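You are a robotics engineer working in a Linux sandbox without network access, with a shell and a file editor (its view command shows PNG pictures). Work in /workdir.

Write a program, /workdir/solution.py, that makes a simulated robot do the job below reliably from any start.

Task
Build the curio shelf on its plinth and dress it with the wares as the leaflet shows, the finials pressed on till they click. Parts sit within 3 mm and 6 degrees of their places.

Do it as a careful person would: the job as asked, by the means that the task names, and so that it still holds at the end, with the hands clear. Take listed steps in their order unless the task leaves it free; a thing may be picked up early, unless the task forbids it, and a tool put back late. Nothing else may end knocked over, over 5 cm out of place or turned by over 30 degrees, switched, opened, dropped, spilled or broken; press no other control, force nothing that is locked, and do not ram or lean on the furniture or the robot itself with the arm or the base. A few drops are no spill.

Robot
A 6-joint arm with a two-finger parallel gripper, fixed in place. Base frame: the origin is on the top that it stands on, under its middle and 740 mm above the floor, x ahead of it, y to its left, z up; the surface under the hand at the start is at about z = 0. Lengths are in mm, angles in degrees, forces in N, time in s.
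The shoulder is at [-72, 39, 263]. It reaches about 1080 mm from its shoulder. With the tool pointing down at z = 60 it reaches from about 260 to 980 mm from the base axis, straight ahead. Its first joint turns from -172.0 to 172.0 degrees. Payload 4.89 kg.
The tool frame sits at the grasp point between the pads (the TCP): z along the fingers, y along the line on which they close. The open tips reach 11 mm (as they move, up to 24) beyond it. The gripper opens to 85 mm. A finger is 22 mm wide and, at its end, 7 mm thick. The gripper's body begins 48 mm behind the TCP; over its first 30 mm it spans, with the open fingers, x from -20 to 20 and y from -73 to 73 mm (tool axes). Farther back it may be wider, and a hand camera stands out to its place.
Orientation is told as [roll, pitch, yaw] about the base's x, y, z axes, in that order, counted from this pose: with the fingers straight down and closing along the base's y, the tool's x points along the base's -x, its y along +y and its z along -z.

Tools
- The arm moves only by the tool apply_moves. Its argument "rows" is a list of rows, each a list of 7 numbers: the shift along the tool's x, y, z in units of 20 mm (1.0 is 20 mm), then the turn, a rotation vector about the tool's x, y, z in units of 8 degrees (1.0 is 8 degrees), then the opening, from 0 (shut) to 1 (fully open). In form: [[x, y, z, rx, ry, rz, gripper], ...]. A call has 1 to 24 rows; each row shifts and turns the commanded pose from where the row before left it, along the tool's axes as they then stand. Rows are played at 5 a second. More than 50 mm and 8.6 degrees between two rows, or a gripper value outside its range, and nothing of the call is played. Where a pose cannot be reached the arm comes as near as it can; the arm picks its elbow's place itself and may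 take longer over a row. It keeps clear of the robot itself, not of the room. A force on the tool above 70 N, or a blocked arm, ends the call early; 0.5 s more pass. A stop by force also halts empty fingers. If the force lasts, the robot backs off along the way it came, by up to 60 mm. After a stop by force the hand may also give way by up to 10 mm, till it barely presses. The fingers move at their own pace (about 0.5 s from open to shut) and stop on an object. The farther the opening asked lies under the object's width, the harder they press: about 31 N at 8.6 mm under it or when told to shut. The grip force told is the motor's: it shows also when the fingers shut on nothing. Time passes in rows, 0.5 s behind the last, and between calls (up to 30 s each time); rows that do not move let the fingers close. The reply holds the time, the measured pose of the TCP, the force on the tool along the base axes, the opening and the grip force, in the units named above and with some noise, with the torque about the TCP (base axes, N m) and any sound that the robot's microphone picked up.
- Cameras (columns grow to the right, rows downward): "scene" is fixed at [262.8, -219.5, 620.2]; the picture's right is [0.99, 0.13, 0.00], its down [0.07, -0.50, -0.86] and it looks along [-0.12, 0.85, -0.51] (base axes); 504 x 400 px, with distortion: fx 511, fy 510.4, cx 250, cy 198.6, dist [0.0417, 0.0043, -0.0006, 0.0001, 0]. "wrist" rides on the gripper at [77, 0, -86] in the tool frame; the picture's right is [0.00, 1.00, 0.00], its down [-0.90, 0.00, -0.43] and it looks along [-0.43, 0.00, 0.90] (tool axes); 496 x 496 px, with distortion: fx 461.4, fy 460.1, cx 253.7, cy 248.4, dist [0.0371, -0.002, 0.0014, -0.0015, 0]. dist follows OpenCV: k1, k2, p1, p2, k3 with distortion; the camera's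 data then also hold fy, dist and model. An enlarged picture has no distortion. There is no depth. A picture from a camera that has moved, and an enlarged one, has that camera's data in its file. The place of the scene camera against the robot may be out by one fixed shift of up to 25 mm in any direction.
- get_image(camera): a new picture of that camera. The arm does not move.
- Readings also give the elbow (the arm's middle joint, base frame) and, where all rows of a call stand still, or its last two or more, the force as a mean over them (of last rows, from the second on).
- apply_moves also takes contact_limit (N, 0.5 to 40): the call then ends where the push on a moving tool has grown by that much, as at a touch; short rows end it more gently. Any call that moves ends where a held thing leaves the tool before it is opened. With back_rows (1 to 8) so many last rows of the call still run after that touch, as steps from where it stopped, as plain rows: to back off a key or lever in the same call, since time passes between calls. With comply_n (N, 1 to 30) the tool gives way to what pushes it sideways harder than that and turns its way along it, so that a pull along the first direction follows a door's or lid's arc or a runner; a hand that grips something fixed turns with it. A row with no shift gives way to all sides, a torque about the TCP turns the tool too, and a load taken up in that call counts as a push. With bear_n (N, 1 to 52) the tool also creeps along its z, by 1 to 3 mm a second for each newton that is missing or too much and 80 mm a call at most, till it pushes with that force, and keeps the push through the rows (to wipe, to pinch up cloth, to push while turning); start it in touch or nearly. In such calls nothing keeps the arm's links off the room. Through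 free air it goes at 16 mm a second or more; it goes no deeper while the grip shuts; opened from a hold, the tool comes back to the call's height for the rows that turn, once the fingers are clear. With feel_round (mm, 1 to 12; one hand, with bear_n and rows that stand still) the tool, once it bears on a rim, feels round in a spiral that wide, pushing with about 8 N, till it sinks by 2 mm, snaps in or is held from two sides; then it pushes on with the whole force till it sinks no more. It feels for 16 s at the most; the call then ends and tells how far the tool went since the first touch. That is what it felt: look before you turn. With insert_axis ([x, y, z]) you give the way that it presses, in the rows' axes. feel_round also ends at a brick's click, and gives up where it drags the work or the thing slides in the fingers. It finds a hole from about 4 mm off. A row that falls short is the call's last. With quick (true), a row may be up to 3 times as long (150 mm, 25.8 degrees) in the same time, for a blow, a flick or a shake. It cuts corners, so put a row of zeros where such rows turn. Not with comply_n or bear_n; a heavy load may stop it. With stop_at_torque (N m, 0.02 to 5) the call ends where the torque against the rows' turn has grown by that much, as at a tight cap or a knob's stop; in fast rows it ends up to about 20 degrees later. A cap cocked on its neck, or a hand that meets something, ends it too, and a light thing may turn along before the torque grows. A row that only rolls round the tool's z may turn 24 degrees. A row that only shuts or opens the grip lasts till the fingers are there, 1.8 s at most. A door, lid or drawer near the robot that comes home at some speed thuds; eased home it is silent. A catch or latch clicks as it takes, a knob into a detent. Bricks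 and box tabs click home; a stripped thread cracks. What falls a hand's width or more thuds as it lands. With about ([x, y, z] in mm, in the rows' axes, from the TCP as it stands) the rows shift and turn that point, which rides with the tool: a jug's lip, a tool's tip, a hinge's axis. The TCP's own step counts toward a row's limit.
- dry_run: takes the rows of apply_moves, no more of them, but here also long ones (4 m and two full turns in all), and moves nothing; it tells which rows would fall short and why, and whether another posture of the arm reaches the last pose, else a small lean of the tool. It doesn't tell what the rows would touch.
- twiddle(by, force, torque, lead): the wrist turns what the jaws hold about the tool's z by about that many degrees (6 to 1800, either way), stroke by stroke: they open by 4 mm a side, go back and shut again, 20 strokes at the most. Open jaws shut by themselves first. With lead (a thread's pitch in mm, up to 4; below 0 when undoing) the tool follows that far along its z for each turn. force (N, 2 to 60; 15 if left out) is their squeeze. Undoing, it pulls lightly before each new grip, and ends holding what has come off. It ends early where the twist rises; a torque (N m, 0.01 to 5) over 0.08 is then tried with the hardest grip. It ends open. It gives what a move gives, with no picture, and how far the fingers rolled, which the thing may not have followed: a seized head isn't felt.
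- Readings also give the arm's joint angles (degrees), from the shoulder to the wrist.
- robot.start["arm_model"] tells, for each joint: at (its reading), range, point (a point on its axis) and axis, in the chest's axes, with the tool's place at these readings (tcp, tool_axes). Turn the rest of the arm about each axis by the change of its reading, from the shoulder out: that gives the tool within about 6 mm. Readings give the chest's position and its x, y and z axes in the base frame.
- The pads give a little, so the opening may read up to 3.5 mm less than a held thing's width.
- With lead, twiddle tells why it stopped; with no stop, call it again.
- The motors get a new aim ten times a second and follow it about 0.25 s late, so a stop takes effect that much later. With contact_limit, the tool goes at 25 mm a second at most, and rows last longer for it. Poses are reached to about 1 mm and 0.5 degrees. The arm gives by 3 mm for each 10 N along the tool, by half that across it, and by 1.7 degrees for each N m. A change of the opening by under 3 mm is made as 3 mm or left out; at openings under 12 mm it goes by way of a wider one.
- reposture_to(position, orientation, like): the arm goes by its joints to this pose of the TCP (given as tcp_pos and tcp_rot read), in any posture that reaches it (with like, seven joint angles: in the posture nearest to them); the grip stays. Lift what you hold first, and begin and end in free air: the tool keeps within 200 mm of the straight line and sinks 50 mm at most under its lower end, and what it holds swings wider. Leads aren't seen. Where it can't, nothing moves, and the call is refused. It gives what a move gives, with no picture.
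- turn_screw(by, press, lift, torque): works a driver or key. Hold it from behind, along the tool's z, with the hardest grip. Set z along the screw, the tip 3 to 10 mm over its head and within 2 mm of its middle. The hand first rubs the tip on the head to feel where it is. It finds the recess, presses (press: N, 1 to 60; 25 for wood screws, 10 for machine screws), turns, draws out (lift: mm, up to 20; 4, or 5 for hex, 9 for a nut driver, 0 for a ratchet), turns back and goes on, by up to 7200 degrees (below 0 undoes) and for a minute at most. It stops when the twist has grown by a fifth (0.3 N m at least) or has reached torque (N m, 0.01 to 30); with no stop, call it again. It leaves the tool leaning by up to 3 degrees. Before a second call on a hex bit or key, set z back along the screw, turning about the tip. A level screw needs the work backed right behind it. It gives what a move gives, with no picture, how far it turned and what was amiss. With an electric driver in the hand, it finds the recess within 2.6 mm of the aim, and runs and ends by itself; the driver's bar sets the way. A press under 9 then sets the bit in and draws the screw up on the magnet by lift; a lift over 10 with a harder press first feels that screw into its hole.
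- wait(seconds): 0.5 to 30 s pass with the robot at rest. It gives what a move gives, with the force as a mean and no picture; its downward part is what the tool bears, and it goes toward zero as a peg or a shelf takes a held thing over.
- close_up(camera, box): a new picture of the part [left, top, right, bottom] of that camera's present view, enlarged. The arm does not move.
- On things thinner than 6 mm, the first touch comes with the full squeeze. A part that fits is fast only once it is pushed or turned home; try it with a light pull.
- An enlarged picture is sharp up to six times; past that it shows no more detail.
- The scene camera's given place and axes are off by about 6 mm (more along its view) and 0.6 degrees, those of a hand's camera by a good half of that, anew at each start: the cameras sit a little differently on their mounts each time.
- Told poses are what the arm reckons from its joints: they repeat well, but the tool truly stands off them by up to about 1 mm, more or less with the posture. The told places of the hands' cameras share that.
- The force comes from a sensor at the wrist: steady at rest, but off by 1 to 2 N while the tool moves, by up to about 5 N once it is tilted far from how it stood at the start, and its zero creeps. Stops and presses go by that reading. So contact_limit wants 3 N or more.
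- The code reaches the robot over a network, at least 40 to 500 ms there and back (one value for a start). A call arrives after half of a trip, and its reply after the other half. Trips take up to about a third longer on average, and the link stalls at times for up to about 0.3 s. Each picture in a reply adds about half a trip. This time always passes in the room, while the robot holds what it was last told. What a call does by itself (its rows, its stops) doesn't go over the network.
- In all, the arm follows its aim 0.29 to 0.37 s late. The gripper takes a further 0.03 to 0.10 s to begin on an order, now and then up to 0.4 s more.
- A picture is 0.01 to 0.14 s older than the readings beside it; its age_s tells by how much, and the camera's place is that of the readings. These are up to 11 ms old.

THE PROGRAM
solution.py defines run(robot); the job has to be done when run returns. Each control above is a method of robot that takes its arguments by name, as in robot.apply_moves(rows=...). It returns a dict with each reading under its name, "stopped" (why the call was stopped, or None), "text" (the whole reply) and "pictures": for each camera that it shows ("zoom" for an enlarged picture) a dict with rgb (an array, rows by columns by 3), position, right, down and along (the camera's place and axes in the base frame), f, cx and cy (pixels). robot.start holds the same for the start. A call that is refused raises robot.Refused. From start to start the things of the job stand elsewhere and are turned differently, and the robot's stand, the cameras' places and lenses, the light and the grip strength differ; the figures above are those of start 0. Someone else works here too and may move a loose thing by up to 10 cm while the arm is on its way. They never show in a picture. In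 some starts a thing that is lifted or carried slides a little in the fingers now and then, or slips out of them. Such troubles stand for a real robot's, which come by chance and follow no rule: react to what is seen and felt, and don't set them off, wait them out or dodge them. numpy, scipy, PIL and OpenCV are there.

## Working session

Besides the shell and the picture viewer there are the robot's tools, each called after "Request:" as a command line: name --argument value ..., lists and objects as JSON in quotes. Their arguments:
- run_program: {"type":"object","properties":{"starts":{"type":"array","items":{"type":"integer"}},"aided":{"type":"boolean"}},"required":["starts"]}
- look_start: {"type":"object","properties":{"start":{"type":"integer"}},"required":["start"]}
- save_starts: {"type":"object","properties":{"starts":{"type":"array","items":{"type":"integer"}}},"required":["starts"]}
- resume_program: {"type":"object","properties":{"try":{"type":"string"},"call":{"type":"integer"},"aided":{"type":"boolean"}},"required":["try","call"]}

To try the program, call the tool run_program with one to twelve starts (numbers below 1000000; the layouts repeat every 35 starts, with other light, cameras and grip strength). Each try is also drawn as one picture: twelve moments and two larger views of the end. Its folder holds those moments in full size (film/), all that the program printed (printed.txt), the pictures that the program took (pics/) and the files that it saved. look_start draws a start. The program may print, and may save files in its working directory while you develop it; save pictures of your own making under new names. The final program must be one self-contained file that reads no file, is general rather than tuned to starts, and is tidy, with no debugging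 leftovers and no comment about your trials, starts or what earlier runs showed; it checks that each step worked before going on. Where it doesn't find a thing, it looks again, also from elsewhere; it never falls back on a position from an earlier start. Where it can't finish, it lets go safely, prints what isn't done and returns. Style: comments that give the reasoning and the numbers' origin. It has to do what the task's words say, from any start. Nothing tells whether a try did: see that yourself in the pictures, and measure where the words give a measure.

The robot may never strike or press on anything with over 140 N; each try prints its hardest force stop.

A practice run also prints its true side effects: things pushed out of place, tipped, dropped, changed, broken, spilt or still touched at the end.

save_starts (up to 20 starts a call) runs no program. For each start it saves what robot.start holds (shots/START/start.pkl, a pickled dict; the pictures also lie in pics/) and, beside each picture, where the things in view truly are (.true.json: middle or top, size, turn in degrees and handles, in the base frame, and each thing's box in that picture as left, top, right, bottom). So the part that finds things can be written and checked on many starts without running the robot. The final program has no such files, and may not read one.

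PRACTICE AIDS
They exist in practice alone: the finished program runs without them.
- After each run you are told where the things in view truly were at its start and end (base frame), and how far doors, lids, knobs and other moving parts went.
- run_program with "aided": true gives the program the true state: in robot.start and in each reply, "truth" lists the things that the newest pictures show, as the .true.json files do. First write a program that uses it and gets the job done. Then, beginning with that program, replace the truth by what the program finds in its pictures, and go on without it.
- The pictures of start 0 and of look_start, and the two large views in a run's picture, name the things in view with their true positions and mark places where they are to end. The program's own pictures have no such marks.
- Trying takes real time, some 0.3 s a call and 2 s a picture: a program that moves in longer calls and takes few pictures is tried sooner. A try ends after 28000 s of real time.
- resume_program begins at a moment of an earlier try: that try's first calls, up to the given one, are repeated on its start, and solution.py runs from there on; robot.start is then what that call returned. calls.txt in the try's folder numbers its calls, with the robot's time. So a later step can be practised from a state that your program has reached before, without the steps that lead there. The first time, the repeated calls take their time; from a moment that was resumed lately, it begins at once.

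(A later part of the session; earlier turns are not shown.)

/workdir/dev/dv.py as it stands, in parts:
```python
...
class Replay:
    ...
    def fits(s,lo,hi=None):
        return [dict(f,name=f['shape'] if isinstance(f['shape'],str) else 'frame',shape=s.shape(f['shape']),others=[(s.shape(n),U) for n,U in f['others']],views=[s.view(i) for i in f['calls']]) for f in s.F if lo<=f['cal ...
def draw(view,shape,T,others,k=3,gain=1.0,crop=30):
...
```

```bash
cd /workdir/dev; grep -n "top board" ../runs/055_start125/trace.txt | head -12 | cut -c1-200; sed -n 938,975p ../runs/055_start125/trace.txt | grep -v "anyhow" | cut -c1-170; sed -n 330,577p b_vision.py; cat t51.py
```

```text
6:[47] find top board [155. 688.] close [154.61 688.22  -0.04] -138.53 0.97 0.9582195 1091.11
80:[174]  refit top board [ 0.5   0.05 -0.13  0.   -0.03  0.13] 1.00 0.98931205 286.50
104:[203]  refit top board [-1.1  -0.13  0.27 -0.03  0.07 -0.09] 0.97 0.99688154 1054.91
125:[231]  refit top board [ 0.77  0.6  -0.22  0.04 -0.02 -0.18] 0.98 0.92453533 480.75
227:[361]  refit top board [-0.21 -0.38  0.04 -0.    0.01 -0.13] 0.98 0.9130435 322.91
298:[456]  refit top board [-1.88  8.01 -0.01  0.04  0.    0.8 ] 0.47 0.6315909 1141.88
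301:[456] == top board put_home [161.41 683.35  -0.09] [239.85 612.82 181.4 ] [11. 85. 26.] [11. 85. 24.]
302:[459]  refit top board [-0.56  0.27  0.16  0.   -0.    0.06] 0.47 0.6825128 680.93
303:[462]  refit top board [-0.53 -0.13  0.1  -0.    0.   -0.09] 0.38 0.59145325 445.54
307:[465] TROUBLE the top board doesn't show in the fingers as it should 
312:[475]  refit top board [-0.47  0.69  0.02 -0.    0.03 -0.13] 0.49 0.69616455 683.29
313:[478]  refit top board [-0.34  0.42  0.   -0.03  0.01  0.08] 0.48 0.6637961 1109.52
[1307] == top board put_home [252.33 360.89   0.  ] [241.75 612.67 182.26] [-12.  93.  16.] [-11.  96.  29.]
[1310]  refit top board [-0.42 -0.44  0.06  0.    0.05 -0.06] 0.35 0.7350993 822.96
[1310] TROUBLE the top board isn't where it was 
[1323] near top board [252.33 360.88   9.  ] 4
[1323]   check plinth 1.24 0.92 1.0 1260.13
[1335] close top board [292.57 384.33   8.35] 4
[1335] FOUND top board [292.27 384.37   8.9 ] [-0. -0.  1.] 0.94
[1335] == top board put_home [292.27 384.37   0.  ] [241.75 612.67 182.26] [12. 88. 10.] [11. 85. 23.]
[1338]  refit top board [ 0.67  0.02  0.3  -0.02  0.11 -0.03] 0.97 0.959069 682.08
[1341]  refit top board [ 0.27 -0.05 -0.09 -0.04  0.13 -0.02] 0.96 0.9702562 446.74
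[1341]  at grip [-0.32  0.   -0.76  0.12  0.04 -0.26]
[1342]  gap 58.00 58 [-0.36 -1.1   1.74]
[1344]  held [0.22 0.19 0.03 0.07 0.04 0.  ] 1.00 0.9665312 392.12
[1347]  held [-0.13  0.01 -0.14 -0.    0.25  0.1 ] 0.97 0.9740535 392.35
[1347]  shelf [-0.07 -0.31  0.06  0.    0.01  0.04] 0.93 1.0 431.30
[1349]  held [-0.05  0.02 -0.02  0.09 -0.25 -0.08] 0.96 1.0 392.27
[1349]  shelf [ 0.  0.  0.  0. -0.  0.] 0.00 0.00 0.00
[1349]  miss [-0.74  0.51 16.9  -0.06 -0.21  0.  ]
[1351]  held [ 0.04  0.01  0.04  0.01 -0.   -0.01] 1.00 0.9817172 392.17
[1351]  shelf [ 0.  0.  0.  0. -0.  0.] 0.00 0.00 0.00
[1351]  miss [-0.53  0.39  0.44 -0.02 -0.21 -0.01]
[1358]   feel 6.00 [ 0.96  0.07 -5.93] [-0.52  0.31 -0.21]
[1363]   feel 0.20 [ 0.09 -0.2  -0.18] [-0.22 -0.72  0.3 ]
            T = nudged(T, newton_step(residuals, 6))
    seen = sum(s.length.sum() for s in searches)
    support = sum(s.supported(T) for s in searches) / max(seen, 1)
    dbgfit(views,shape,start,whiten,others,reach,T)
    return Fit(T, support, colour_fill(views, shape, T, others), seen)


def on_level(T, height=0.5, lean=0.15, slide=50, spin=30):
    """The freedom of a thing that rests on a level top: it may only slide and turn about z."""
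    freedom = np.array([slide, slide, height, lean, lean, spin])
    return np.diag(1 / freedom) @ np.kron(np.eye(2), T[:3, :3])


def in_fingers(shape, grip, slide):
    """The freedom of a held part: it slides and turns in the pads' plane, and hardly otherwise."""
    R, p = grip[:3, :3], grip[:3, 3]
    to_tool = np.block([[R, np.radians(np.cross(p, R.T).T)], [np.zeros((3, 3)), R]])
    # A bellied part can also roll sideways between the pads, and the teapot twist about its axis.
    roll = slide if shape in (VASE, TEAPOT, LID) else 0.8
    twist = np.diag([1, 1, 1, 1, 1, 0.15 if shape is TEAPOT else 1])
    return np.diag(1 / np.array([slide, 0.8, slide, roll, 1.3 * slide, 0.8])) @ to_tool @ twist


def track(view, shape, T, freedom, others, rivals=()):
    """Fits a shape that should be at pose T; freedom(slide) tells how it may have moved.

    Some changes hardly show, such as the distance of a cup seen from above. So a large one is
    believed only if it fits clearly better than a small one. rivals are poses still farther off.
    """
    best = fit([view], shape, T, freedom(1), others, 2.5)
    for starts, enough in (([T], 0.88), (rivals, 0.78)):
        if len(starts) and best.support < enough:
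            far = max((fit([view], shape, U, freedom(6), others, 10) for U in starts),
                      key=lambda found: found.support * min(found.seen, best.seen / 2))
            best = far if far.support > best.support + 0.1 else best
    return best


def calibrate(optics, views, shape, T, others):
    """Finds the error of the camera's mount, and the pose of a shape that all the views show."""
    poses = [fit([view], shape, T, on_level(T, 3, 0.3), others, 7.0).pose for view in views]
    searches = [(s, s.best(U, 0.3)) for view, U in zip(views, poses)
                for s in search_edges([view], shape, U, others, 1.0)]
    start = flat(T)
    for spread in (None, None, None, 1.0, 0.6, 0.4, 0.3):
        if spread:
            searches = [(s, s.best(T, spread)) for s, _ in searches]

        def residuals(change):
            U, error = nudged(T, change[:6]), nudged(optics.mount_error, change[6:])
            edges = [s.residuals(U, places, s.view.told @ error) * np.sqrt(weight / 10)
                     for s, (places, weight) in searches]
            # The mount is said to be off by some 3.5 mm and 0.35 degrees.
            mount = difference(np.eye(4), error) / (3, 3, 3, 0.3, 0.3, 0.3)
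            level = on_level(start, 0.3, 0.05) @ difference(start, U)
            return np.concatenate(edges + [mount, level])
        change = newton_step(residuals, 12)
        T, optics.mount_error = nudged(T, change[:6]), nudged(optics.mount_error, change[6:])
    optics.calibrated = True
    return T


def candidates(views, shape, rest, centre, radius, yaws, others):
    """Yields likely poses within radius of centre, for a shape that rests as in the pose rest.

    Three level slices of the shape are slid over maps of where the views have its colour at
    those heights; its colour in a band round a slice counts against a place.
    """
    cell = 2.0 if shape.radius < 200 else 5.0
    corners = carry(rest, shape.corners)
    reach = int((np.hypot(*corners[:, :2].T).max() + 10) / cell) + 1
    cells = 2 * (int(radius / cell) + reach) + 1
    corner = np.asarray(centre[:2]) - cell * (cells // 2)
    grid = np.mgrid[-reach:reach + 1, -reach:reach + 1][::-1].reshape(2, -1).T * cell
    low, high = corners[:, 2].min(), min(corners[:, 2].max(), 90 + rest[2, 3])
    masks = [np.array([v.mask(shape.colour), v.mask("table"), v.usable]) * v.apart_from(others)
             for v in views]
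    layers = []
    for z in low + (high - low) * np.array([0.2, 0.5, 0.8]):
        own, table, seen = sum(np.array([v.level(m, z, corner, cell, cells) for m in three])
                               for v, three in zip(views, masks))
        # Table seen through a place rules it out; another colour may only stand before it.
        occupied = own / (own + 3 * table + 0.4 * np.maximum(seen - own - table, 0) + 0.02)
        points = carry(inverse(rest), np.column_stack([grid, np.full(len(grid), z)]))
        body = (shape.depth(points) > 0).reshape(2 * reach + 1, -1)
        if body.any():
            away = distance_transform_edt(~body) * cell
            band = (away > cell) & (away < 5 + 2 * cell)
            layers.append((occupied.astype(np.float32), body, band))
    body_area, band_area = (sum(layer[k].sum() for layer in layers) for k in (1, 2))
    best, best_yaw = -1.0, 0.0
    for yaw in yaws:
        spin = cv2.getRotationMatrix2D((reach, reach), -float(yaw), 1)
        score = 0
        for occupied, body, band in layers:
            kernel = (body / body_area - 0.7 * band / band_area).astype(np.float32)
            score += cv2.matchTemplate(occupied, cv2.warpAffine(kernel, spin, kernel.shape),
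                                       cv2.TM_CCORR)
        best_yaw, best = np.where(score > best, yaw, best_yaw), np.maximum(score, best)
    while best.max() > 0.25:
        row, column = np.unravel_index(best.argmax(), best.shape)
        x, y = corner + cell * (np.array([column, row]) + reach)
        yield shift(x, y, 0) @ turn(Z, best_yaw[row, column]) @ rest
        cv2.circle(best, (int(column), int(row)), int(max(12, 0.4 * shape.radius) / cell), -1, -1)



@functools.cache
def aspects(shape):
    """400 directions round a shape; for each, 32 visible edge points, steps and edge length."""
    k = np.arange(400) + 0.5
    z, angle = 1 - k / 200, np.pi * (1 + np.sqrt(5)) * k        # a Fibonacci spiral
    directions = np.column_stack([*np.sqrt(1 - z * z) * (np.cos(angle), np.sin(angle)), z])
    picks, lengths = [], []
    for direction in directions:
        index = shape.edges_towards(shape.middle + 350 * direction)[0]
        run = np.cumsum(np.linalg.norm(np.cross(shape.step[index], direction), axis=1))
        picks.append(index[np.searchsorted(run, (np.arange(32) + 0.5) / 32 * run[-1])])
        lengths.append(run[-1])
    return directions, shape.point[picks] - shape.middle, shape.step[picks], np.array(lengths)


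class Traces:
    """The colour and the edges in a view that known things don't account for, as signs of a shape.

    Many poses are judged at once, each given by its axes and by the place of the shape's middle.
    """

    def __init__(self, view, shape, others, clutter):
        self.view, self.shape = view, shape
        own, table = view.body(shape), view.mask("table")
        # On a known thing of the same colour, or on one of any colour, the colour says little.
        alike = [o for o in others if o[0].colour in (shape.colour, "print")]
        new = view.apart_from(alike + clutter)
        self.colour = ((0.9 + 0.6 * new) * own - 0.5 - table) * view.usable

        slopes = [cv2.Sobel(view.shading(), -1, *d) / 8 for d in ((1, 0), (0, 1))]
        edges = cv2.Canny(*[(1000 * s).astype(np.int16) for s in slopes],
                          500 * EDGE_CONTRAST, 800 * EDGE_CONTRAST, L2gradient=True)
        for i, (other, T) in enumerate(others):
            index = visible_edges(view, other, T, others[:i] + others[i + 1:])[0]
            ends = [view.project(carry(T, other.point[index] + half * other.step[index]))[0]
                    for half in (-0.5, 0.5)]
            cv2.polylines(edges, list(np.stack(ends, 1).round().astype(np.int32)), False, 0, 4)
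        # Glaze and print are full of marks of their own, and so are the table's shadows.
        marked = [o for o in others if o[0].colour not in ("wood", "pine")]
        plain = view.apart_from(marked + clutter)
        edges = (edges * plain > 0) & (cv2.dilate(own, np.ones((7, 7))) > 0.3)
        dx, dy = slopes
        angle = np.arctan2(-2 * (dx * dy).sum(2), (dy * dy - dx * dx).sum(2)) / 2
        # For each of 8 directions, how far off the nearest edge is that runs that way.
        self.away = np.array([cv2.distanceTransform(
            np.uint8(~(edges & (np.abs(np.sin(angle - k * np.pi / 8)) < 0.3))), cv2.DIST_L2, 3)
            for k in range(8)])

    def seen(self, axes, middles, points):
        """Rows, columns and camera coordinates of points of the shape, and which of them show."""
        view, to_camera = self.view, inverse(self.view.camera)
        local = points @ (to_camera[:3, :3] @ axes).swapaxes(1, 2)
        local += carry(to_camera, middles)[:, None]
        pixels = local[..., :2] / np.maximum(local[..., 2:], 1) * view.K[0, 0] + view.K[:2, 2]
        nearest = np.clip(pixels + 0.5, 0, np.subtract(view.size, 1)).astype(int)
        column, row = np.moveaxis(nearest, 2, 0)
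        within = (np.abs(pixels[..., 0] - column) < 1) & (np.abs(pixels[..., 1] - row) < 1)
        return row, column, local, view.usable[row, column] * within

    def colour_score(self, axes, middles, count):
        points = self.shape.core[:count] - self.shape.middle
        row, column, _, shown = self.seen(axes, middles, points)
        return (self.colour[row, column] * shown).mean(1)

    def score(self, axes, middles, spread):
        """About the length of edge found within spread mm, less a share of what is missing."""
        directions, points, steps, lengths = aspects(self.shape)
        to_eye = ((self.view.camera[:3, 3] - middles)[:, None] @ axes)[:, 0]
        aspect = (to_eye @ directions.T).argmax(1)
        row, column, local, shown = self.seen(axes, middles, points[aspect])
        step = steps[aspect] @ (self.view.camera[:3, :3].T @ axes).swapaxes(1, 2)
        dx, dy = np.moveaxis(step[..., :2] * local[..., 2:] - local[..., :2] * step[..., 2:], 2, 0)
        away = self.away[(np.arctan2(dy, dx) * 8 / np.pi).round().astype(int) % 8, row, column]
        found = 1 / (1 + np.minimum(away * local[..., 2] / self.view.K[0, 0] / spread, 100) ** 2)
        return (lengths[aspect] * ((found - 0.25) * shown).mean(1)
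                + 0.5 * lengths.mean() * self.colour_score(axes, middles, 24))


def tumbled(views, shape, centre, radius, others, clutter):
    """Likely poses within radius of centre for a fallen shape, which may lie anyhow on anything.

    Of many random poses, the best are bettered by ever smaller random changes.
    """
    random = np.random.default_rng(0)
    traces, footprints = [Traces(view, shape, others, clutter) for view in views], clutter[0][0]
    levels = [0, 0] + [T[2, 3] + s.solids[0][:, 2].max() for s, T in others
                       if (s in (PLINTH, RACK, *BOARDS) or s in UPRIGHTS and shape in BOARDS)
                       and T[2, 3] + s.high[2] > 15
                       and plan_distance(T[:3, 3], centre) < radius + s.radius]
    hull = (shape.corners - shape.middle)[ConvexHull(shape.corners).vertices]
    # Half of them lie as a part can on a level top.
    tipped, spun = random.choice([0, tilts(shape)[0]], 1500), random.uniform(0, 360, 1500)
    stances = Rotation.from_euler("yz", np.column_stack([tipped, spun]), degrees=True)
    anyhow = Rotation.from_quat(random.normal(size=(1500, 4)))
    turns = np.vstack([stances.as_matrix(), anyhow.as_matrix()])
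    heights = -(turns[:, 2] @ hull.T).min(1)

    def best(count, axes, middles, scores):
        """The best so many. Each better one in the same 30 mm cell counts against a pose."""
        order = np.argsort(-scores)
        cells = np.unique((middles[order, :2] // 30) @ (1, 1000), return_inverse=True)[1]
        tallies = np.cumsum(cells[:, None] == np.arange(cells.max() + 1), axis=0)
        rivals = tallies[np.arange(len(cells)), cells]
        order = order[np.argsort(rivals > count // 6, kind="stable")[:count]]
        return axes[order], middles[order]

    def scores(axes, middles, spread):
        sunk = np.maximum(-(axes[:, 2] @ hull.T).min(1) - middles[:, 2] - spread, 0)
        free = footprints.depth(middles) < 0
        return sum(t.score(axes, middles, spread) for t in traces) * free - 20 * sunk

    batches = []
    for _ in range(12):
        pick = random.integers(len(turns), size=40000)
        middles = np.column_stack([centre[:2] + random.uniform(-radius, radius, (len(pick), 2)),
                                   heights[pick] + random.choice(levels, len(pick))])
        # Colour is quick to judge, and rules out most. A little noise keeps a choice among equals.
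        rough = sum(t.colour_score(turns[pick], middles, 8) for t in traces) / len(traces)
        rough += random.normal(0, 0.1, len(pick)) - (footprints.depth(middles * (1, 1, 0)) >= 0)
        axes, middles = best(4000, turns[pick], middles, rough)
        batches.append(best(40, axes, middles, scores(axes, middles, 3)))
    axes, middles = map(np.concatenate, zip(*batches))
    for size, count in zip(np.geomspace(5, 0.8, 18), np.geomspace(480, 60, 18).astype(int)):
        changes = random.normal(0, size, (len(axes), 16, 6))
        changes *= random.uniform(0, 1.5, (len(axes), 16, 1))
        changes[:, 0] = 0
        turned_by = Rotation.from_rotvec(changes[..., 3:].reshape(-1, 3) * 1.3 / shape.radius)
        axes = turned_by.as_matrix() @ np.repeat(axes, 16, 0)
        middles = (middles[:, None] + changes[..., :3]).reshape(-1, 3)
        score = scores(axes, middles, 0.8 + 0.45 * size)
        heirs = np.arange(0, len(score), 16) + score.reshape(-1, 16).argmax(1)
        axes, middles = best(count, axes[heirs], middles[heirs], score[heirs])
    poses = []
    for R, middle in zip(axes, middles):
        T = right_way_up(shape, pose(middle, R) @ shift(*-shape.middle))
        changes = (difference(U, nearest_like(shape, T, U)) for U in poses)
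        if all(np.linalg.norm(change / (1, 1, 1, 3, 3, 3)) > 5 for change in changes):
            poses.append(T)
    return poses[:10]


from dv import *
# t51.py run:call,call,... : these pictures (the last one at or before each call), with all known things drawn
rows=[]
for a in sys.argv[1:]:
    run,calls=a.split(':'); R=Replay(run); SS=pickle.load(open(R.d+'/snaps.pkl','rb')); ims=[]
    for call in map(int,calls.split(',')):
        c=[i for i,(n,k,r) in enumerate(R.L) if n in('get_image','close_up') and i<=call][-1]; v=R.view(c)
        F=[f for f in R.fits(c) if len(f['views'])==1]
        im=overlay(v,[(F[-1]['shape'],F[-1]['T'])]+F[-1]['others'],1) if F else v.rgb[...,::-1].copy()
        im=cv2.resize(im,(380,380)); cv2.putText(im,str(c),(5,20),0,.6,(0,255,255),2); ims.append(im)
    rows.append(np.hstack(ims))
w=max(r.shape[1] for r in rows); cv2.imwrite('../v/a.png',np.vstack([np.pad(r,((0,0),(0,w-r.shape[1]),(0,0))) for r in rows]))
```

```bash
cd /workdir/dev; cat > t64.py <<'EOF'
import glob,re,sys,collections,numpy as np
np.set_printoptions(precision=2,suppress=True,linewidth=220)
R=collections.defaultdict(list)
for d in sorted(sum((glob.glob(f'/workdir/runs/{a}*') for a in sys.argv[1:]),[])):
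    L=open(d+'/trace.txt').read().split('\n'); name=''
    for i,l in enumerate(L):
        m=re.match(r'\[(\d+)\] == (.*) put_',l)
        if m: name=m.group(2)
        m=re.match(r'\[(\d+)\]  (refit|held|placed) ?(.*?) ?\[(.*)\] (\S+) (\S+) (\S+)',l)
        if not m: continue
        n=m.group(3) or name; kind=m.group(2)
        if kind=='refit' and i+1<len(L) and 'at grip' in L[i+1]: kind='atgrip'
        cls='board' if 'board' in n else 'upright' if 'upright' in n else 'finial' if 'finial' in n else n
        s,f,seen=map(float,m.groups()[4:])
        if seen<40: continue
        R[kind,cls].append((s*min(1,f/.75),s,f,seen,d[-12:].split('/')[-1],m.group(1)))
for k in sorted(R):
    v=sorted(R[k]); a=np.array([x[0] for x in v])
    print(k,len(a),'pct',np.percentile(a,[1,5,20,50]),'low',[(round(x[0],2),x[4][-3:]+':'+x[5]) for x in v if 0.3<x[0]<0.68 and not ('125' in x[4] and k[1]=='board')][:9])
EOF
python3 t64.py 054 055 049 048 047 | cut -c1-260
```

```text
('atgrip', 'blue cup') 28 pct [0.84 0.87 0.92 0.94] low []
('atgrip', 'board') 114 pct [0.33 0.55 0.95 0.98] low []
('atgrip', 'finial') 157 pct [0.77 0.82 0.93 0.97] low [(0.35, '129:670')]
('atgrip', 'lid') 27 pct [0.91 0.93 0.97 0.99] low []
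('atgrip', 'red cup') 30 pct [0.92 0.93 0.95 0.97] low []
('atgrip', 'teapot') 28 pct [0.83 0.84 0.88 0.92] low []
('atgrip', 'upright') 198 pct [0.9  0.93 0.95 0.97] low []
('atgrip', 'vase') 30 pct [0.55 0.58 0.62 0.72] low [(0.54, '106:232'), (0.58, '124:212'), (0.58, '128:205'), (0.59, '107:359'), (0.6, '126:207'), (0.61, '119:206'), (0.62, '111:291'), (0.62, '120:207'), (0.63, '115:223')]
('atgrip', 'white cup') 31 pct [0.39 0.6  0.72 0.76] low [(0.32, '119:305'), (0.53, '123:297'), (0.67, '111:390')]
('held', 'blue cup') 93 pct [0.74 0.8  0.84 0.91] low []
('held', 'board') 484 pct [0.26 0.41 0.62 0.97] low []
('held', 'finial') 45 pct [0.71 0.81 0.93 0.96] low []
('held', 'lid') 95 pct [0.81 0.85 0.91 0.94] low []
('held', 'red cup') 89 pct [0.83 0.86 0.9  0.93] low []
('held', 'teapot') 82 pct [0.79 0.8  0.84 0.9 ] low []
('held', 'upright') 588 pct [0.76 0.81 0.86 0.91] low [(0.57, '114:138')]
('held', 'vase') 100 pct [0.49 0.53 0.59 0.67] low [(0.38, '124:218'), (0.49, '120:210'), (0.51, '121:214'), (0.51, '123:204'), (0.51, '124:215'), (0.53, '126:213'), (0.54, '107:362'), (0.55, '118:250'), (0.55, '115:229')]
('held', 'white cup') 94 pct [0.42 0.69 0.78 0.82] low [(0.45, '119:308'), (0.61, '123:300'), (0.62, '111:393')]
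('placed', 'blue cup') 28 pct [0.81 0.82 0.83 0.86] low []
('placed', 'board') 84 pct [0.9  0.93 0.95 0.97] low []
('placed', 'finial') 53 pct [0.58 0.86 0.93 0.95] low [(0.53, '129:563'), (0.62, '129:691')]
('placed', 'lid') 24 pct [0.62 0.71 0.79 0.84] low [(0.6, '111:786')]
('placed', 'red cup') 28 pct [0.72 0.77 0.8  0.83] low []
('placed', 'teapot') 24 pct [0.79 0.8  0.81 0.85] low []
('placed', 'upright') 178 pct [0.76 0.79 0.84 0.89] low [(0.62, '101:145')]
('placed', 'vase') 29 pct [0.66 0.73 0.81 0.86] low [(0.64, '122:226')]
('placed', 'white cup') 29 pct [0.75 0.77 0.81 0.85] low []
('refit', 'blue cup') 120 pct [0.63 0.79 0.85 0.94] low [(0.62, '107:353'), (0.65, '110:202')]
('refit', 'board') 382 pct [0.12 0.43 0.88 0.94] low [(0.33, '116:457'), (0.34, '116:499')]
('refit', 'finial') 522 pct [0.51 0.74 0.85 0.96] low [(0.45, '127:536'), (0.5, '129:667'), (0.51, '120:619'), (0.51, 't17:438'), (0.51, '126:504'), (0.53, '120:538'), (0.53, '111:591'), (0.59, '115:536'), (0.63, '107:307')]
('refit', 'lid') 177 pct [0.68 0.71 0.76 0.84] low [(0.65, '111:257'), (0.67, '108:813')]
('refit', 'red cup') 62 pct [0.   0.72 0.84 0.94] low []
('refit', 'teapot') 154 pct [0.62 0.67 0.74 0.81] low [(0.55, '110:230'), (0.6, '115:684'), (0.64, '120:230'), (0.65, '118:539'), (0.65, '115:516'), (0.66, '120:622'), (0.67, '127:101'), (0.67, '107:382'), (0.67, '111:728')]
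('refit', 'upright') 211 pct [0.35 0.92 0.95 0.97] low []
('refit', 'vase') 76 pct [0.58 0.68 0.73 0.81] low [(0.54, '124:175'), (0.59, '104:469'), (0.65, '127:212'), (0.67, '114:419')]
('refit', 'white cup') 114 pct [0.02 0.63 0.75 0.9 ] low [(0.56, '129:176'), (0.63, '119:302'), (0.63, '122:173'), (0.63, '116:304'), (0.64, 't17:45'), (0.64, 't17:67'), (0.66, 't17:37'), (0.66, '116:347')]
```

```bash
cd /workdir/dev; for s in 120 125 128; do echo "--- $s"; awk '/== lid put_home/{f=1} f' ../runs/055_start$s/trace.txt | grep -v "anyhow\|check\|refit\|held\|shelf" | head -42 | cut -c1-150; done
```

```text
--- 120
[714] == lid put_home [ 728.96 -472.11   -0.01] [ 514.9  -122.15  229.44] [ 0. 90.  3.] [-0. 90.  9.]
[720]  at grip [0.47 0.76 0.22 0.03 0.04 0.03]
[721]  gap 12.90 10 [ 0.65 -0.45  0.84]
[727]  bearer [ 0.02  0.04  0.    0.    0.   -0.01] 0.88 0.9948235 302.19
[727]  miss [-0.31  0.3  17.58  0.3   0.01 -0.  ]
[729]  bearer [-0.09  0.01  0.03  0.    0.   -0.02] 0.88 0.9896907 280.90
[729]  miss [-0.37 -0.92  0.22  0.29  0.01 -0.  ]
[742]   feel -0.48 [-0.29 -0.25  0.48] [-0.16 -0.13 -3.49]
[742]  down -0.48 [-0.29 -0.25  0.48 -0.1  -0.46 -0.03] [ 0.04 -0.19  3.49] 12
[745]  bearer [-0.1  -0.06  0.03 -0.   -0.01 -0.04] 0.83 1.0 379.00
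[745]  placed [-0.39  0.09  3.22 -0.2  -0.91  0.  ] 0.94 1.0 133.50
[745] TROUBLE the lid doesn't seem to sit well 
[758] near lid [ 514.43 -121.67  246.33] 4
[770] close lid [ 515.45 -122.59  245.38] 4
[770] FOUND lid [ 515.52 -122.22  244.22] [-0. -0.  1.] 0.94
[778] inspect 2
--- 125
[1548] == lid put_home [374.16 588.02   0.22] [241.4  613.2  229.41] [ -0.  90. -39.] [ 0. 90. -5.]
[1554]  at grip [-0.51  0.25  1.23  0.11 -0.06  0.05]
[1555]  gap 12.80 10 [-1.03 -2.04  1.26]
[1560]  bearer [ 0.15  0.1   0.07 -0.   -0.01  0.08] 0.90 0.96364987 313.44
[1560]  miss [-0.15  0.57 16.67  0.02  0.38  0.  ]
[1562]  bearer [-0.05  0.03  0.07 -0.   -0.01  0.09] 0.93 0.952837 278.20
[1562]  miss [ 0.11  0.72  0.52  0.18 -0.07  0.  ]
[1572]   feel 1.63 [-0.37 -0.1  -1.62] [-0.02  0.64 -0.07]
[1575]   feel -0.57 [-0.05  0.32  0.57] [-0.13  0.53 -2.33]
[1575]  down -0.57 [-0.05  0.32  0.57 -0.02 -0.19  0.02] [-0.45  0.31  2.33] 12
[1578]  bearer [ 0.04 -0.13  0.03  0.   -0.   -0.08] 0.90 1.0 375.28
[1578]  placed [-0.08 -0.04  3.08  0.67 -1.54  0.  ] 0.99 1.0 135.82
[1578] TROUBLE the lid doesn't seem to sit well 
[1591] near lid [241.37 612.53 247.05] 4
[1603] close lid [242.25 613.33 246.47] 4
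[1603] FOUND lid [242.17 613.92 244.9 ] [ 0.   -0.01  1.  ] 0.94
[1609] inspect 2
--- 128
[700] == lid put_home [ 575.14 -426.39    0.03] [ 533.83 -288.52  229.28] [12. 90.  1.] [12. 89.  3.]
[706]  at grip [-0.78 -0.19  0.66 -0.02 -0.17  0.14]
[707]  gap 12.90 10 [-0.35 -0.43  0.4 ]
[712]  bearer [-0.06 -0.2   0.06 -0.    0.    0.06] 0.77 0.9829839 282.40
[712]  miss [ 0.3  -0.06 16.87  0.18  0.19  0.  ]
[714]  bearer [ 0.04 -0.1   0.05 -0.    0.    0.13] 0.81 0.99951005 254.33
[714]  miss [ 0.32 -0.28  0.78  0.06  0.07  0.  ]
[721]   feel 5.68 [ 1.76 -0.36 -5.41] [-0.63  0.76  0.77]
[722]   feel 4.78 [ 1.67  0.55 -4.5 ] [-0.82  0.77  0.68]
[725]   feel 2.28 [ 0.78  0.13 -2.15] [ 0.51 -0.34 -3.4 ]
[726]   feel 2.18 [ 0.75  0.13 -2.05] [ 0.83 -0.25 -3.82]
[727]   feel 2.18 [ 0.75  0.13 -2.05] [ 0.86 -0.27 -3.81]
[728]   feel 2.08 [ 0.73  0.13 -1.96] [ 0.82 -0.25 -3.7 ]
[729]   feel 2.08 [ 0.8   0.2  -1.94] [ 0.78 -0.25 -3.65]
[730]  down 2.08 [ 0.8   0.2  -1.94  0.07  0.01  0.03] [-0.1  -0.22  3.66] 14
[732]  bearer [-0.12 -0.09 -0.02  0.01  0.    0.12] 0.89 1.0 230.57
[732]  miss [ 0.38  0.4  -0.29 -0.12 -0.07 -0.  ]
[734]  bearer [-0.1  -0.02 -0.01  0.01  0.    0.05] 0.84 0.99663377 228.45
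[734]  miss [-1.14  0.15 -0.32 -0.13 -0.1  -0.  ]
[736]  bearer [ 0.06 -0.04 -0.04  0.01  0.    0.04] 0.85 1.0 225.98
[736]  miss [ 0.27  0.4   0.73 -0.21 -0.18 -0.  ]
[739]   feel 10.06 [  1.34  -0.29 -10.04] [ 0.44  0.63 -0.43]
[740]   feel 8.96 [ 2.24 -0.3  -8.68] [ 0.31  0.52 -0.98]
[744]   feel 4.46 [ 1.46  0.5  -4.23] [ 0.62 -0.17 -1.02]
[745]   feel 3.56 [ 1.25  0.64 -3.35] [ 0.63 -0.49 -0.82]
[746]   feel 2.76 [ 0.85 -0.48 -2.64] [ 0.4   0.33 -0.96]
[747]   feel 2.56 [ 0.31 -0.52 -2.57] [ 1.67 -0.57 -5.11]
[748]   feel 2.56 [ 0.18 -0.51 -2.6 ] [ 1.32 -0.5  -3.41]
[749]   feel 2.56 [ 0.18 -0.51 -2.6 ] [ 1.27 -0.49 -3.49]
[750]   feel 2.56 [ 0.18 -0.51 -2.6 ] [ 1.22 -0.54 -3.47]
[751]   feel 2.56 [ 0.18 -0.51 -2.6 ] [ 1.17 -0.55 -3.39]
[752]  down 2.56 [ 0.44 -0.67 -2.53  0.16 -0.07  0.03] [ 0.44 -0.3   3.92] 14
[754]  bearer [ 0.01  0.11 -0.04  0.01  0.    0.07] 0.89 0.99977136 240.35
[754]  miss [-0.72 -0.4   0.31 -0.2   0.11 -0.  ]
[756]  bearer [-0.05  0.09  0.01  0.01  0.    0.05] 0.88 1.0 215.54
[756]  miss [-0.16  0.81 -1.14  0.35 -0.12  0.  ]
[761]   feel 7.90 [ 2.02  0.23 -7.64] [-0.12 -0.68 -0.18]
[763]   feel 5.80 [ 1.63  0.07 -5.57] [-0.47 -0.33 -0.64]
[765]   feel 2.90 [ 1.07  0.19 -2.72] [ 0.67 -0.77 -0.66]
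[766]   feel 2.70 [ 0.88  0.19 -2.56] [ 1.36 -0.73 -3.08]
[767]   feel 2.70 [ 0.95  0.12 -2.55] [ 1.36 -0.72 -3.14]
[768]   feel 2.60 [ 0.8  -0.79 -2.48] [ 1.66  0.68 -3.22]
```

```bash
cd /workdir/dev; awk '/== lid put_home/{f=1} f' ../runs/055_start128/trace.txt | grep -v "anyhow\|check\|shelf\|feel\|miss" | cut -c1-150 | awk 'NR<14 || /down|==|placed|TROUBLE|gap/'; echo; for d in ../runs/05[45]_*; do awk '/== lid put_home/{f=1} f' $d/trace.txt | grep " down " | head -1 | awk '{printf "%s ",$3}'; done; echo;  for d in ../runs/05[45]_*; do awk '/== lid put_home/{f=1} f' $d/trace.txt | grep " placed " | head -1 | sed 's/.*placed \[ *//' | awk '{printf "%s ",$3}'; done; echo; grep -n "finial" ../runs/055_start129/trace.txt | grep -v refit | cut -c1-160; awk '/== left finial put_home/{f=1} f' ../runs/055_start129/trace.txt | grep "down\|placed\|press\|TROUBLE\|==\|FOUND\|held" | cut -c1-150 | head -40
```

```text
[700] == lid put_home [ 575.14 -426.39    0.03] [ 533.83 -288.52  229.28] [12. 90.  1.] [12. 89.  3.]
[703]  refit lid [-0.13  0.21  0.11 -0.01 -0.01  0.  ] 0.78 0.992445 137.26
[706]  refit lid [-0.88  0.71  0.01 -0.   -0.01  3.98] 1.00 0.982227 85.02
[706]  at grip [-0.78 -0.19  0.66 -0.02 -0.17  0.14]
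[707]  gap 12.90 10 [-0.35 -0.43  0.4 ]
[709]  held [-0.43  0.14  2.15 -1.54 -0.89  0.07] 1.00 0.9659798 60.89
[712]  held [-0.23  0.25  0.07  0.04  0.01  0.  ] 0.97 0.9864643 60.84
[712]  bearer [-0.06 -0.2   0.06 -0.    0.    0.06] 0.77 0.9829839 282.40
[714]  held [-0.03 -0.05  0.05 -0.11 -0.1   0.01] 0.97 0.981439 59.79
[714]  bearer [ 0.04 -0.1   0.05 -0.    0.    0.13] 0.81 0.99951005 254.33
[730]  down 2.08 [ 0.8   0.2  -1.94  0.07  0.01  0.03] [-0.1  -0.22  3.66] 14
[732]  held [ 0.23 -0.29  0.2  -0.21 -0.18  0.  ] 0.94 0.96496654 59.80
[732]  bearer [-0.12 -0.09 -0.02  0.01  0.    0.12] 0.89 1.0 230.57
[752]  down 2.56 [ 0.44 -0.67 -2.53  0.16 -0.07  0.03] [ 0.44 -0.3   3.92] 14
[771]  down 2.40 [ 1.39 -0.34 -2.12  0.15 -0.08  0.03] [-0.29 -0.38  3.34] 13
[790]  down 2.60 [ 0.11  0.18 -2.65 -0.06  0.19 -0.02] [0.52 0.22 3.34] 13
[809]  down 2.80 [ 0.25  0.39 -2.82  0.11 -0.33  0.01] [-0.28 -0.26  3.01] 13
[829]  down 2.53 [ 0.58 -0.29 -2.47 -0.16  0.17 -0.06] [-0.79 -0.45  3.05] 14
[830] TROUBLE the lid doesn't go into its place 
[854] == lid put_home [ 536.16 -486.6     0.18] [ 533.46 -289.25  230.15] [-0. 90. -7.] [ 0. 90.  3.]
[861]  gap 12.90 10 [ 0.05 -0.08  1.01]
[881]  down -0.38 [-0.2   0.53  0.38  0.06  0.25 -0.  ] [0.05 0.82 2.63] 12
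[884]  placed [-0.11  0.89  0.17  0.07 -0.08  0.  ] 0.76 1.0 134.25

-0.54 -1.22 -0.50 -0.38 -0.20 -0.62 0.55 -0.43 -1.46 1.72 -0.08 -0.20 -0.48 -0.66 -0.92 -1.38 -0.57 -0.82 -0.27 2.08 -0.41 
2.25 0.41 0.06 0.02 0.36 0.14 0.22 0.21 -0.06 0.18 1.71 0.16 3.22 0.3 0.21 0.04 3.08 0.19 0.24 0.17 0.18 
15:[77] find left finial [ 132. -692.] close [ 134.08 -691.83    7.43] -3.36 1.00 1.0 73.59
16:[80] find right finial [ 205. -659.] close [ 207.02 -658.95    7.47] 56.64 0.92 0.99685854 103.91
347:[517] == left finial put_aside [ 134.03 -691.77    7.4 ] [ 387.47 -416.73    0.  ] [   9.   55. -106.] [ -18.  142. -112.]
359:[537] == left finial put_home [ 386.18 -417.67    0.16] [ 256.54 -380.08  192.48] [-0. 90.  3.] [-0. 90. -8.]
381:[663] TROUBLE the left finial didn't click 
382:[664] == left finial put_home [ 255.89 -380.38  192.68] [ 255.89 -380.38  192.68] [-0. 90. -8.] [-0. 90. -8.]
404:[788] TROUBLE the left finial didn't click 
405:[789] == left finial put_home [ 255.15 -378.19  191.88] [ 255.15 -378.19  191.88] [24. 93. -6.] [24. 93. -6.]
407:[792] TROUBLE the left finial isn't where it was 
408:[805] near left finial [ 255.15 -378.19  203.38] 4
424:[817] close left finial [ 244.74 -382.26  199.33] 4
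436:[817] FOUND left finial [ 244.76 -382.24  199.8 ] [-0.96  0.27 -0.05] 0.99
437:[817] == left finial put_aside [ 244.18 -393.71  200.41] [560.5  -99.71   7.48] [-9. 98. 42.] [ -9.  89. -14.]
448:[838] == left finial put_aside [ 559.71 -102.01    7.3 ] [ 549.36 -102.58    0.  ] [-20.  59. -55.] [14. 37. 73.]
459:[858] == left finial put_home [ 550.35 -102.81   -0.03] [ 255.15 -378.19  191.88] [-0. 90. 23.] [-0. 90. -8.]
485:[904] == right finial put_aside [ 206.58 -659.39    7.44] [ 549.36 -102.58    0.  ] [46. 63. 23.] [ -9.  53. -75.]
496:[924] == right finial put_home [ 549.96 -103.6     0.04] [ 278.25 -556.86  191.49] [  0.  90. -28.] [ 0. 90. -9.]
[537] == left finial put_home [ 386.18 -417.67    0.16] [ 256.54 -380.08  192.48] [-0. 90.  3.] [-0. 90. -8.]
[546]  held [ 0.01  0.1   0.03  0.12 -0.03 -0.  ] 0.88 0.970075 34.91
[549]  held [ 1.53  2.5  -4.82  0.79 -0.5  -0.05] 0.96 0.9996806 38.03
[551]  held [-0.07  0.11  0.02  0.08  0.01 -0.01] 1.00 0.9981741 35.40
[560]  down 3.05 [-0.03 -0.42 -3.05 -0.06  0.13 -0.1 ] [-0.3   0.32  2.14] 8
[563]  placed [-0.45 -0.06 -0.07 -0.01 -0.1  -0.  ] 0.58 0.68851745 78.30
[595]  press 0.30 46.00 0
[628]  press 1.50 42.20 0
[661]  press -1 42.50 0
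[663] TROUBLE the left finial didn't click 
[664] == left finial put_home [ 255.89 -380.38  192.68] [ 255.89 -380.38  192.68] [-0. 90. -8.] [-0. 90. -8.]
[673]  held [-7.41 -1.34 -6.87 -2.28 12.91  0.05] 0.80 0.97678554 51.08
[676]  held [-1.82 -0.55  0.79 -0.4   1.78  0.03] 0.72 1.0 51.05
[678]  held [ 0.18 -0.16  0.   -0.09 -0.12  0.01] 0.70 0.99594045 50.03
[688]  down 1.84 [-0.26  0.27 -1.84 -0.14 -0.17 -0.04] [ 0.   -1.08  2.32] 9
[691]  placed [ 0.45  0.3   0.07 -0.   -0.   -0.  ] 0.62 0.97043186 76.98
[722]  press 0.30 43.30 0
[754]  press 1.50 43.50 0
[786]  press -1 43.60 0
[788] TROUBLE the left finial didn't click 
[789] == left finial put_home [ 255.15 -378.19  191.88] [ 255.15 -378.19  191.88] [24. 93. -6.] [24. 93. -6.]
[792] TROUBLE the left finial isn't where it was 
[817] FOUND left finial [ 244.76 -382.24  199.8 ] [-0.96  0.27 -0.05] 0.99
[817] == left finial put_aside [ 244.18 -393.71  200.41] [560.5  -99.71   7.48] [-9. 98. 42.] [ -9.  89. -14.]
[827]  held [ 0.63 -0.49 -2.08 -0.13 -0.63 -0.1 ] 0.92 0.97819275 31.84
[831]  held [ 0.01 -0.1   0.02 -0.01 -0.08 -0.03] 0.95 0.9845601 29.06
[838] == left finial put_aside [ 559.71 -102.01    7.3 ] [ 549.36 -102.58    0.  ] [-20.  59. -55.] [14. 37. 73.]
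[847]  held [-0.36 -0.04 -0.31  0.08  0.27 -0.04] 0.69 0.97876364 37.51
[851]  held [-0.28 -0.11 -0.15  0.03  0.38 -0.05] 1.00 0.92216074 36.08
[858] == left finial put_home [ 550.35 -102.81   -0.03] [ 255.15 -378.19  191.88] [-0. 90. 23.] [-0. 90. -8.]
[867]  held [ 0.26 -0.11 -0.   -0.09 -0.1  -0.02] 0.96 0.9730795 34.85
[871]  held [ 0.07 -0.84 -1.26 -1.41  0.4  -0.03] 0.96 0.9921841 36.70
[873]  held [ 0.11 -0.16 -0.05 -0.17 -0.01 -0.01] 0.93 0.97713786 36.74
[886]  down -0.51 [ 0.11  0.78  0.5  -0.09 -0.06 -0.02] [ 0.53 -0.14  2.67] 12
[889]  placed [-0.01  0.13  0.02  0.02 -0.2  -0.  ] 0.93 1.0 78.29
[900]  press 0.30 14.60 1
[904] == right finial put_aside [ 206.58 -659.39    7.44] [ 549.36 -102.58    0.  ] [46. 63. 23.] [ -9.  53. -75.]
[913]  held [-0.05  0.32 -0.33  0.06  0.13  0.08] 0.82 0.9932069 30.56
[917]  held [ 0.15  0.1  -0.04  0.02 -0.02  0.02] 1.00 0.9725327 27.27
[924] == right finial put_home [ 549.96 -103.6     0.04] [ 278.25 -556.86  191.49] [  0.  90. -28.] [ 0. 90. -9.]
```

```bash
cd /workdir/dev; export OMP_NUM_THREADS=1; cat > t65.py <<'EOF'
from dv import *
# t65.py run SHAPE call,call : crops round the fitted shape
R=Replay(sys.argv[1]); ims=[]
for c in map(int,sys.argv[3].split(',')):
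    f=[f for f in R.fits(c) if f['name']==sys.argv[2]][-1]
    im=cv2.resize(draw(f['views'][0],f['shape'],f['T'],f['others'],k=4,gain=1.2,crop=int(os.environ.get('C',40))),(400,400),interpolation=cv2.INTER_AREA); cv2.putText(im,str(c),(5,20),0,.6,(0,255,255),2); ims.append(im)
while len(ims)%4: ims.append(0*ims[0])
cv2.imwrite('../v/a.png',np.vstack([np.hstack(ims[i:i+4]) for i in range(0,len(ims),4)]))
EOF
python3 t65.py 055_start129 FINIAL 546,549,551,563,667,673,678,691; sed -n 359,381p ../runs/055_start129/trace.txt | cut -c1-150
```

```text
[537] == left finial put_home [ 386.18 -417.67    0.16] [ 256.54 -380.08  192.48] [-0. 90.  3.] [-0. 90. -8.]
[540]  refit left finial [-0.21  0.75  0.11 -0.02  0.01  0.05] 1.00 0.9750276 78.50
[543]  refit left finial [-0.1  -0.15  0.04 -0.   -0.   -0.01] 1.00 0.97324085 78.54
[543]  at grip [-0.32  0.46  0.2  -0.07 -0.22  0.09]
[544]  gap 14.80 15 [0.63 0.63 0.16]
[546]  held [ 0.01  0.1   0.03  0.12 -0.03 -0.  ] 0.88 0.970075 34.91
[549]  held [ 1.53  2.5  -4.82  0.79 -0.5  -0.05] 0.96 0.9996806 38.03
[549]  shelf [-0.64 -0.12  0.19  0.02  0.01 -0.01] 0.71 0.9876543 842.23
[549]  bearer [ 0.73 -0.26 -0.03  0.   -0.02  0.15] 0.83 0.9679787 279.09
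[549]  miss [ 1.45  2.51 11.23  0.73 -0.54  0.  ]
[551]  held [-0.07  0.11  0.02  0.08  0.01 -0.01] 1.00 0.9981741 35.40
[551]  shelf [ 0.16 -0.07  0.02  0.01  0.01 -0.03] 0.76 0.9900911 796.29
[551]  bearer [ 0.05 -0.02 -0.08  0.   -0.01 -0.05] 0.88 0.9977518 223.29
[551]  miss [ 0.48 -0.46 -0.81  0.    0.16 -0.  ]
[560]   feel 3.05 [-0.03 -0.42 -3.05] [ 0.43 -0.2  -2.13]
[560]  down 3.05 [-0.03 -0.42 -3.05 -0.06  0.13 -0.1 ] [-0.3   0.32  2.14] 8
[563]  shelf [ 0.18 -0.2   0.17  0.01  0.02 -0.13] 0.83 0.978022 1021.02
[563]  bearer [-0.39  0.14 -0.04 -0.   -0.04  0.14] 0.90 0.95100594 497.46
[563]  placed [-0.45 -0.06 -0.07 -0.01 -0.1  -0.  ] 0.58 0.68851745 78.30
[595]  press 0.30 46.00 0
[628]  press 1.50 42.20 0
[661]  press -1 42.50 0
[663] TROUBLE the left finial didn't click 
```

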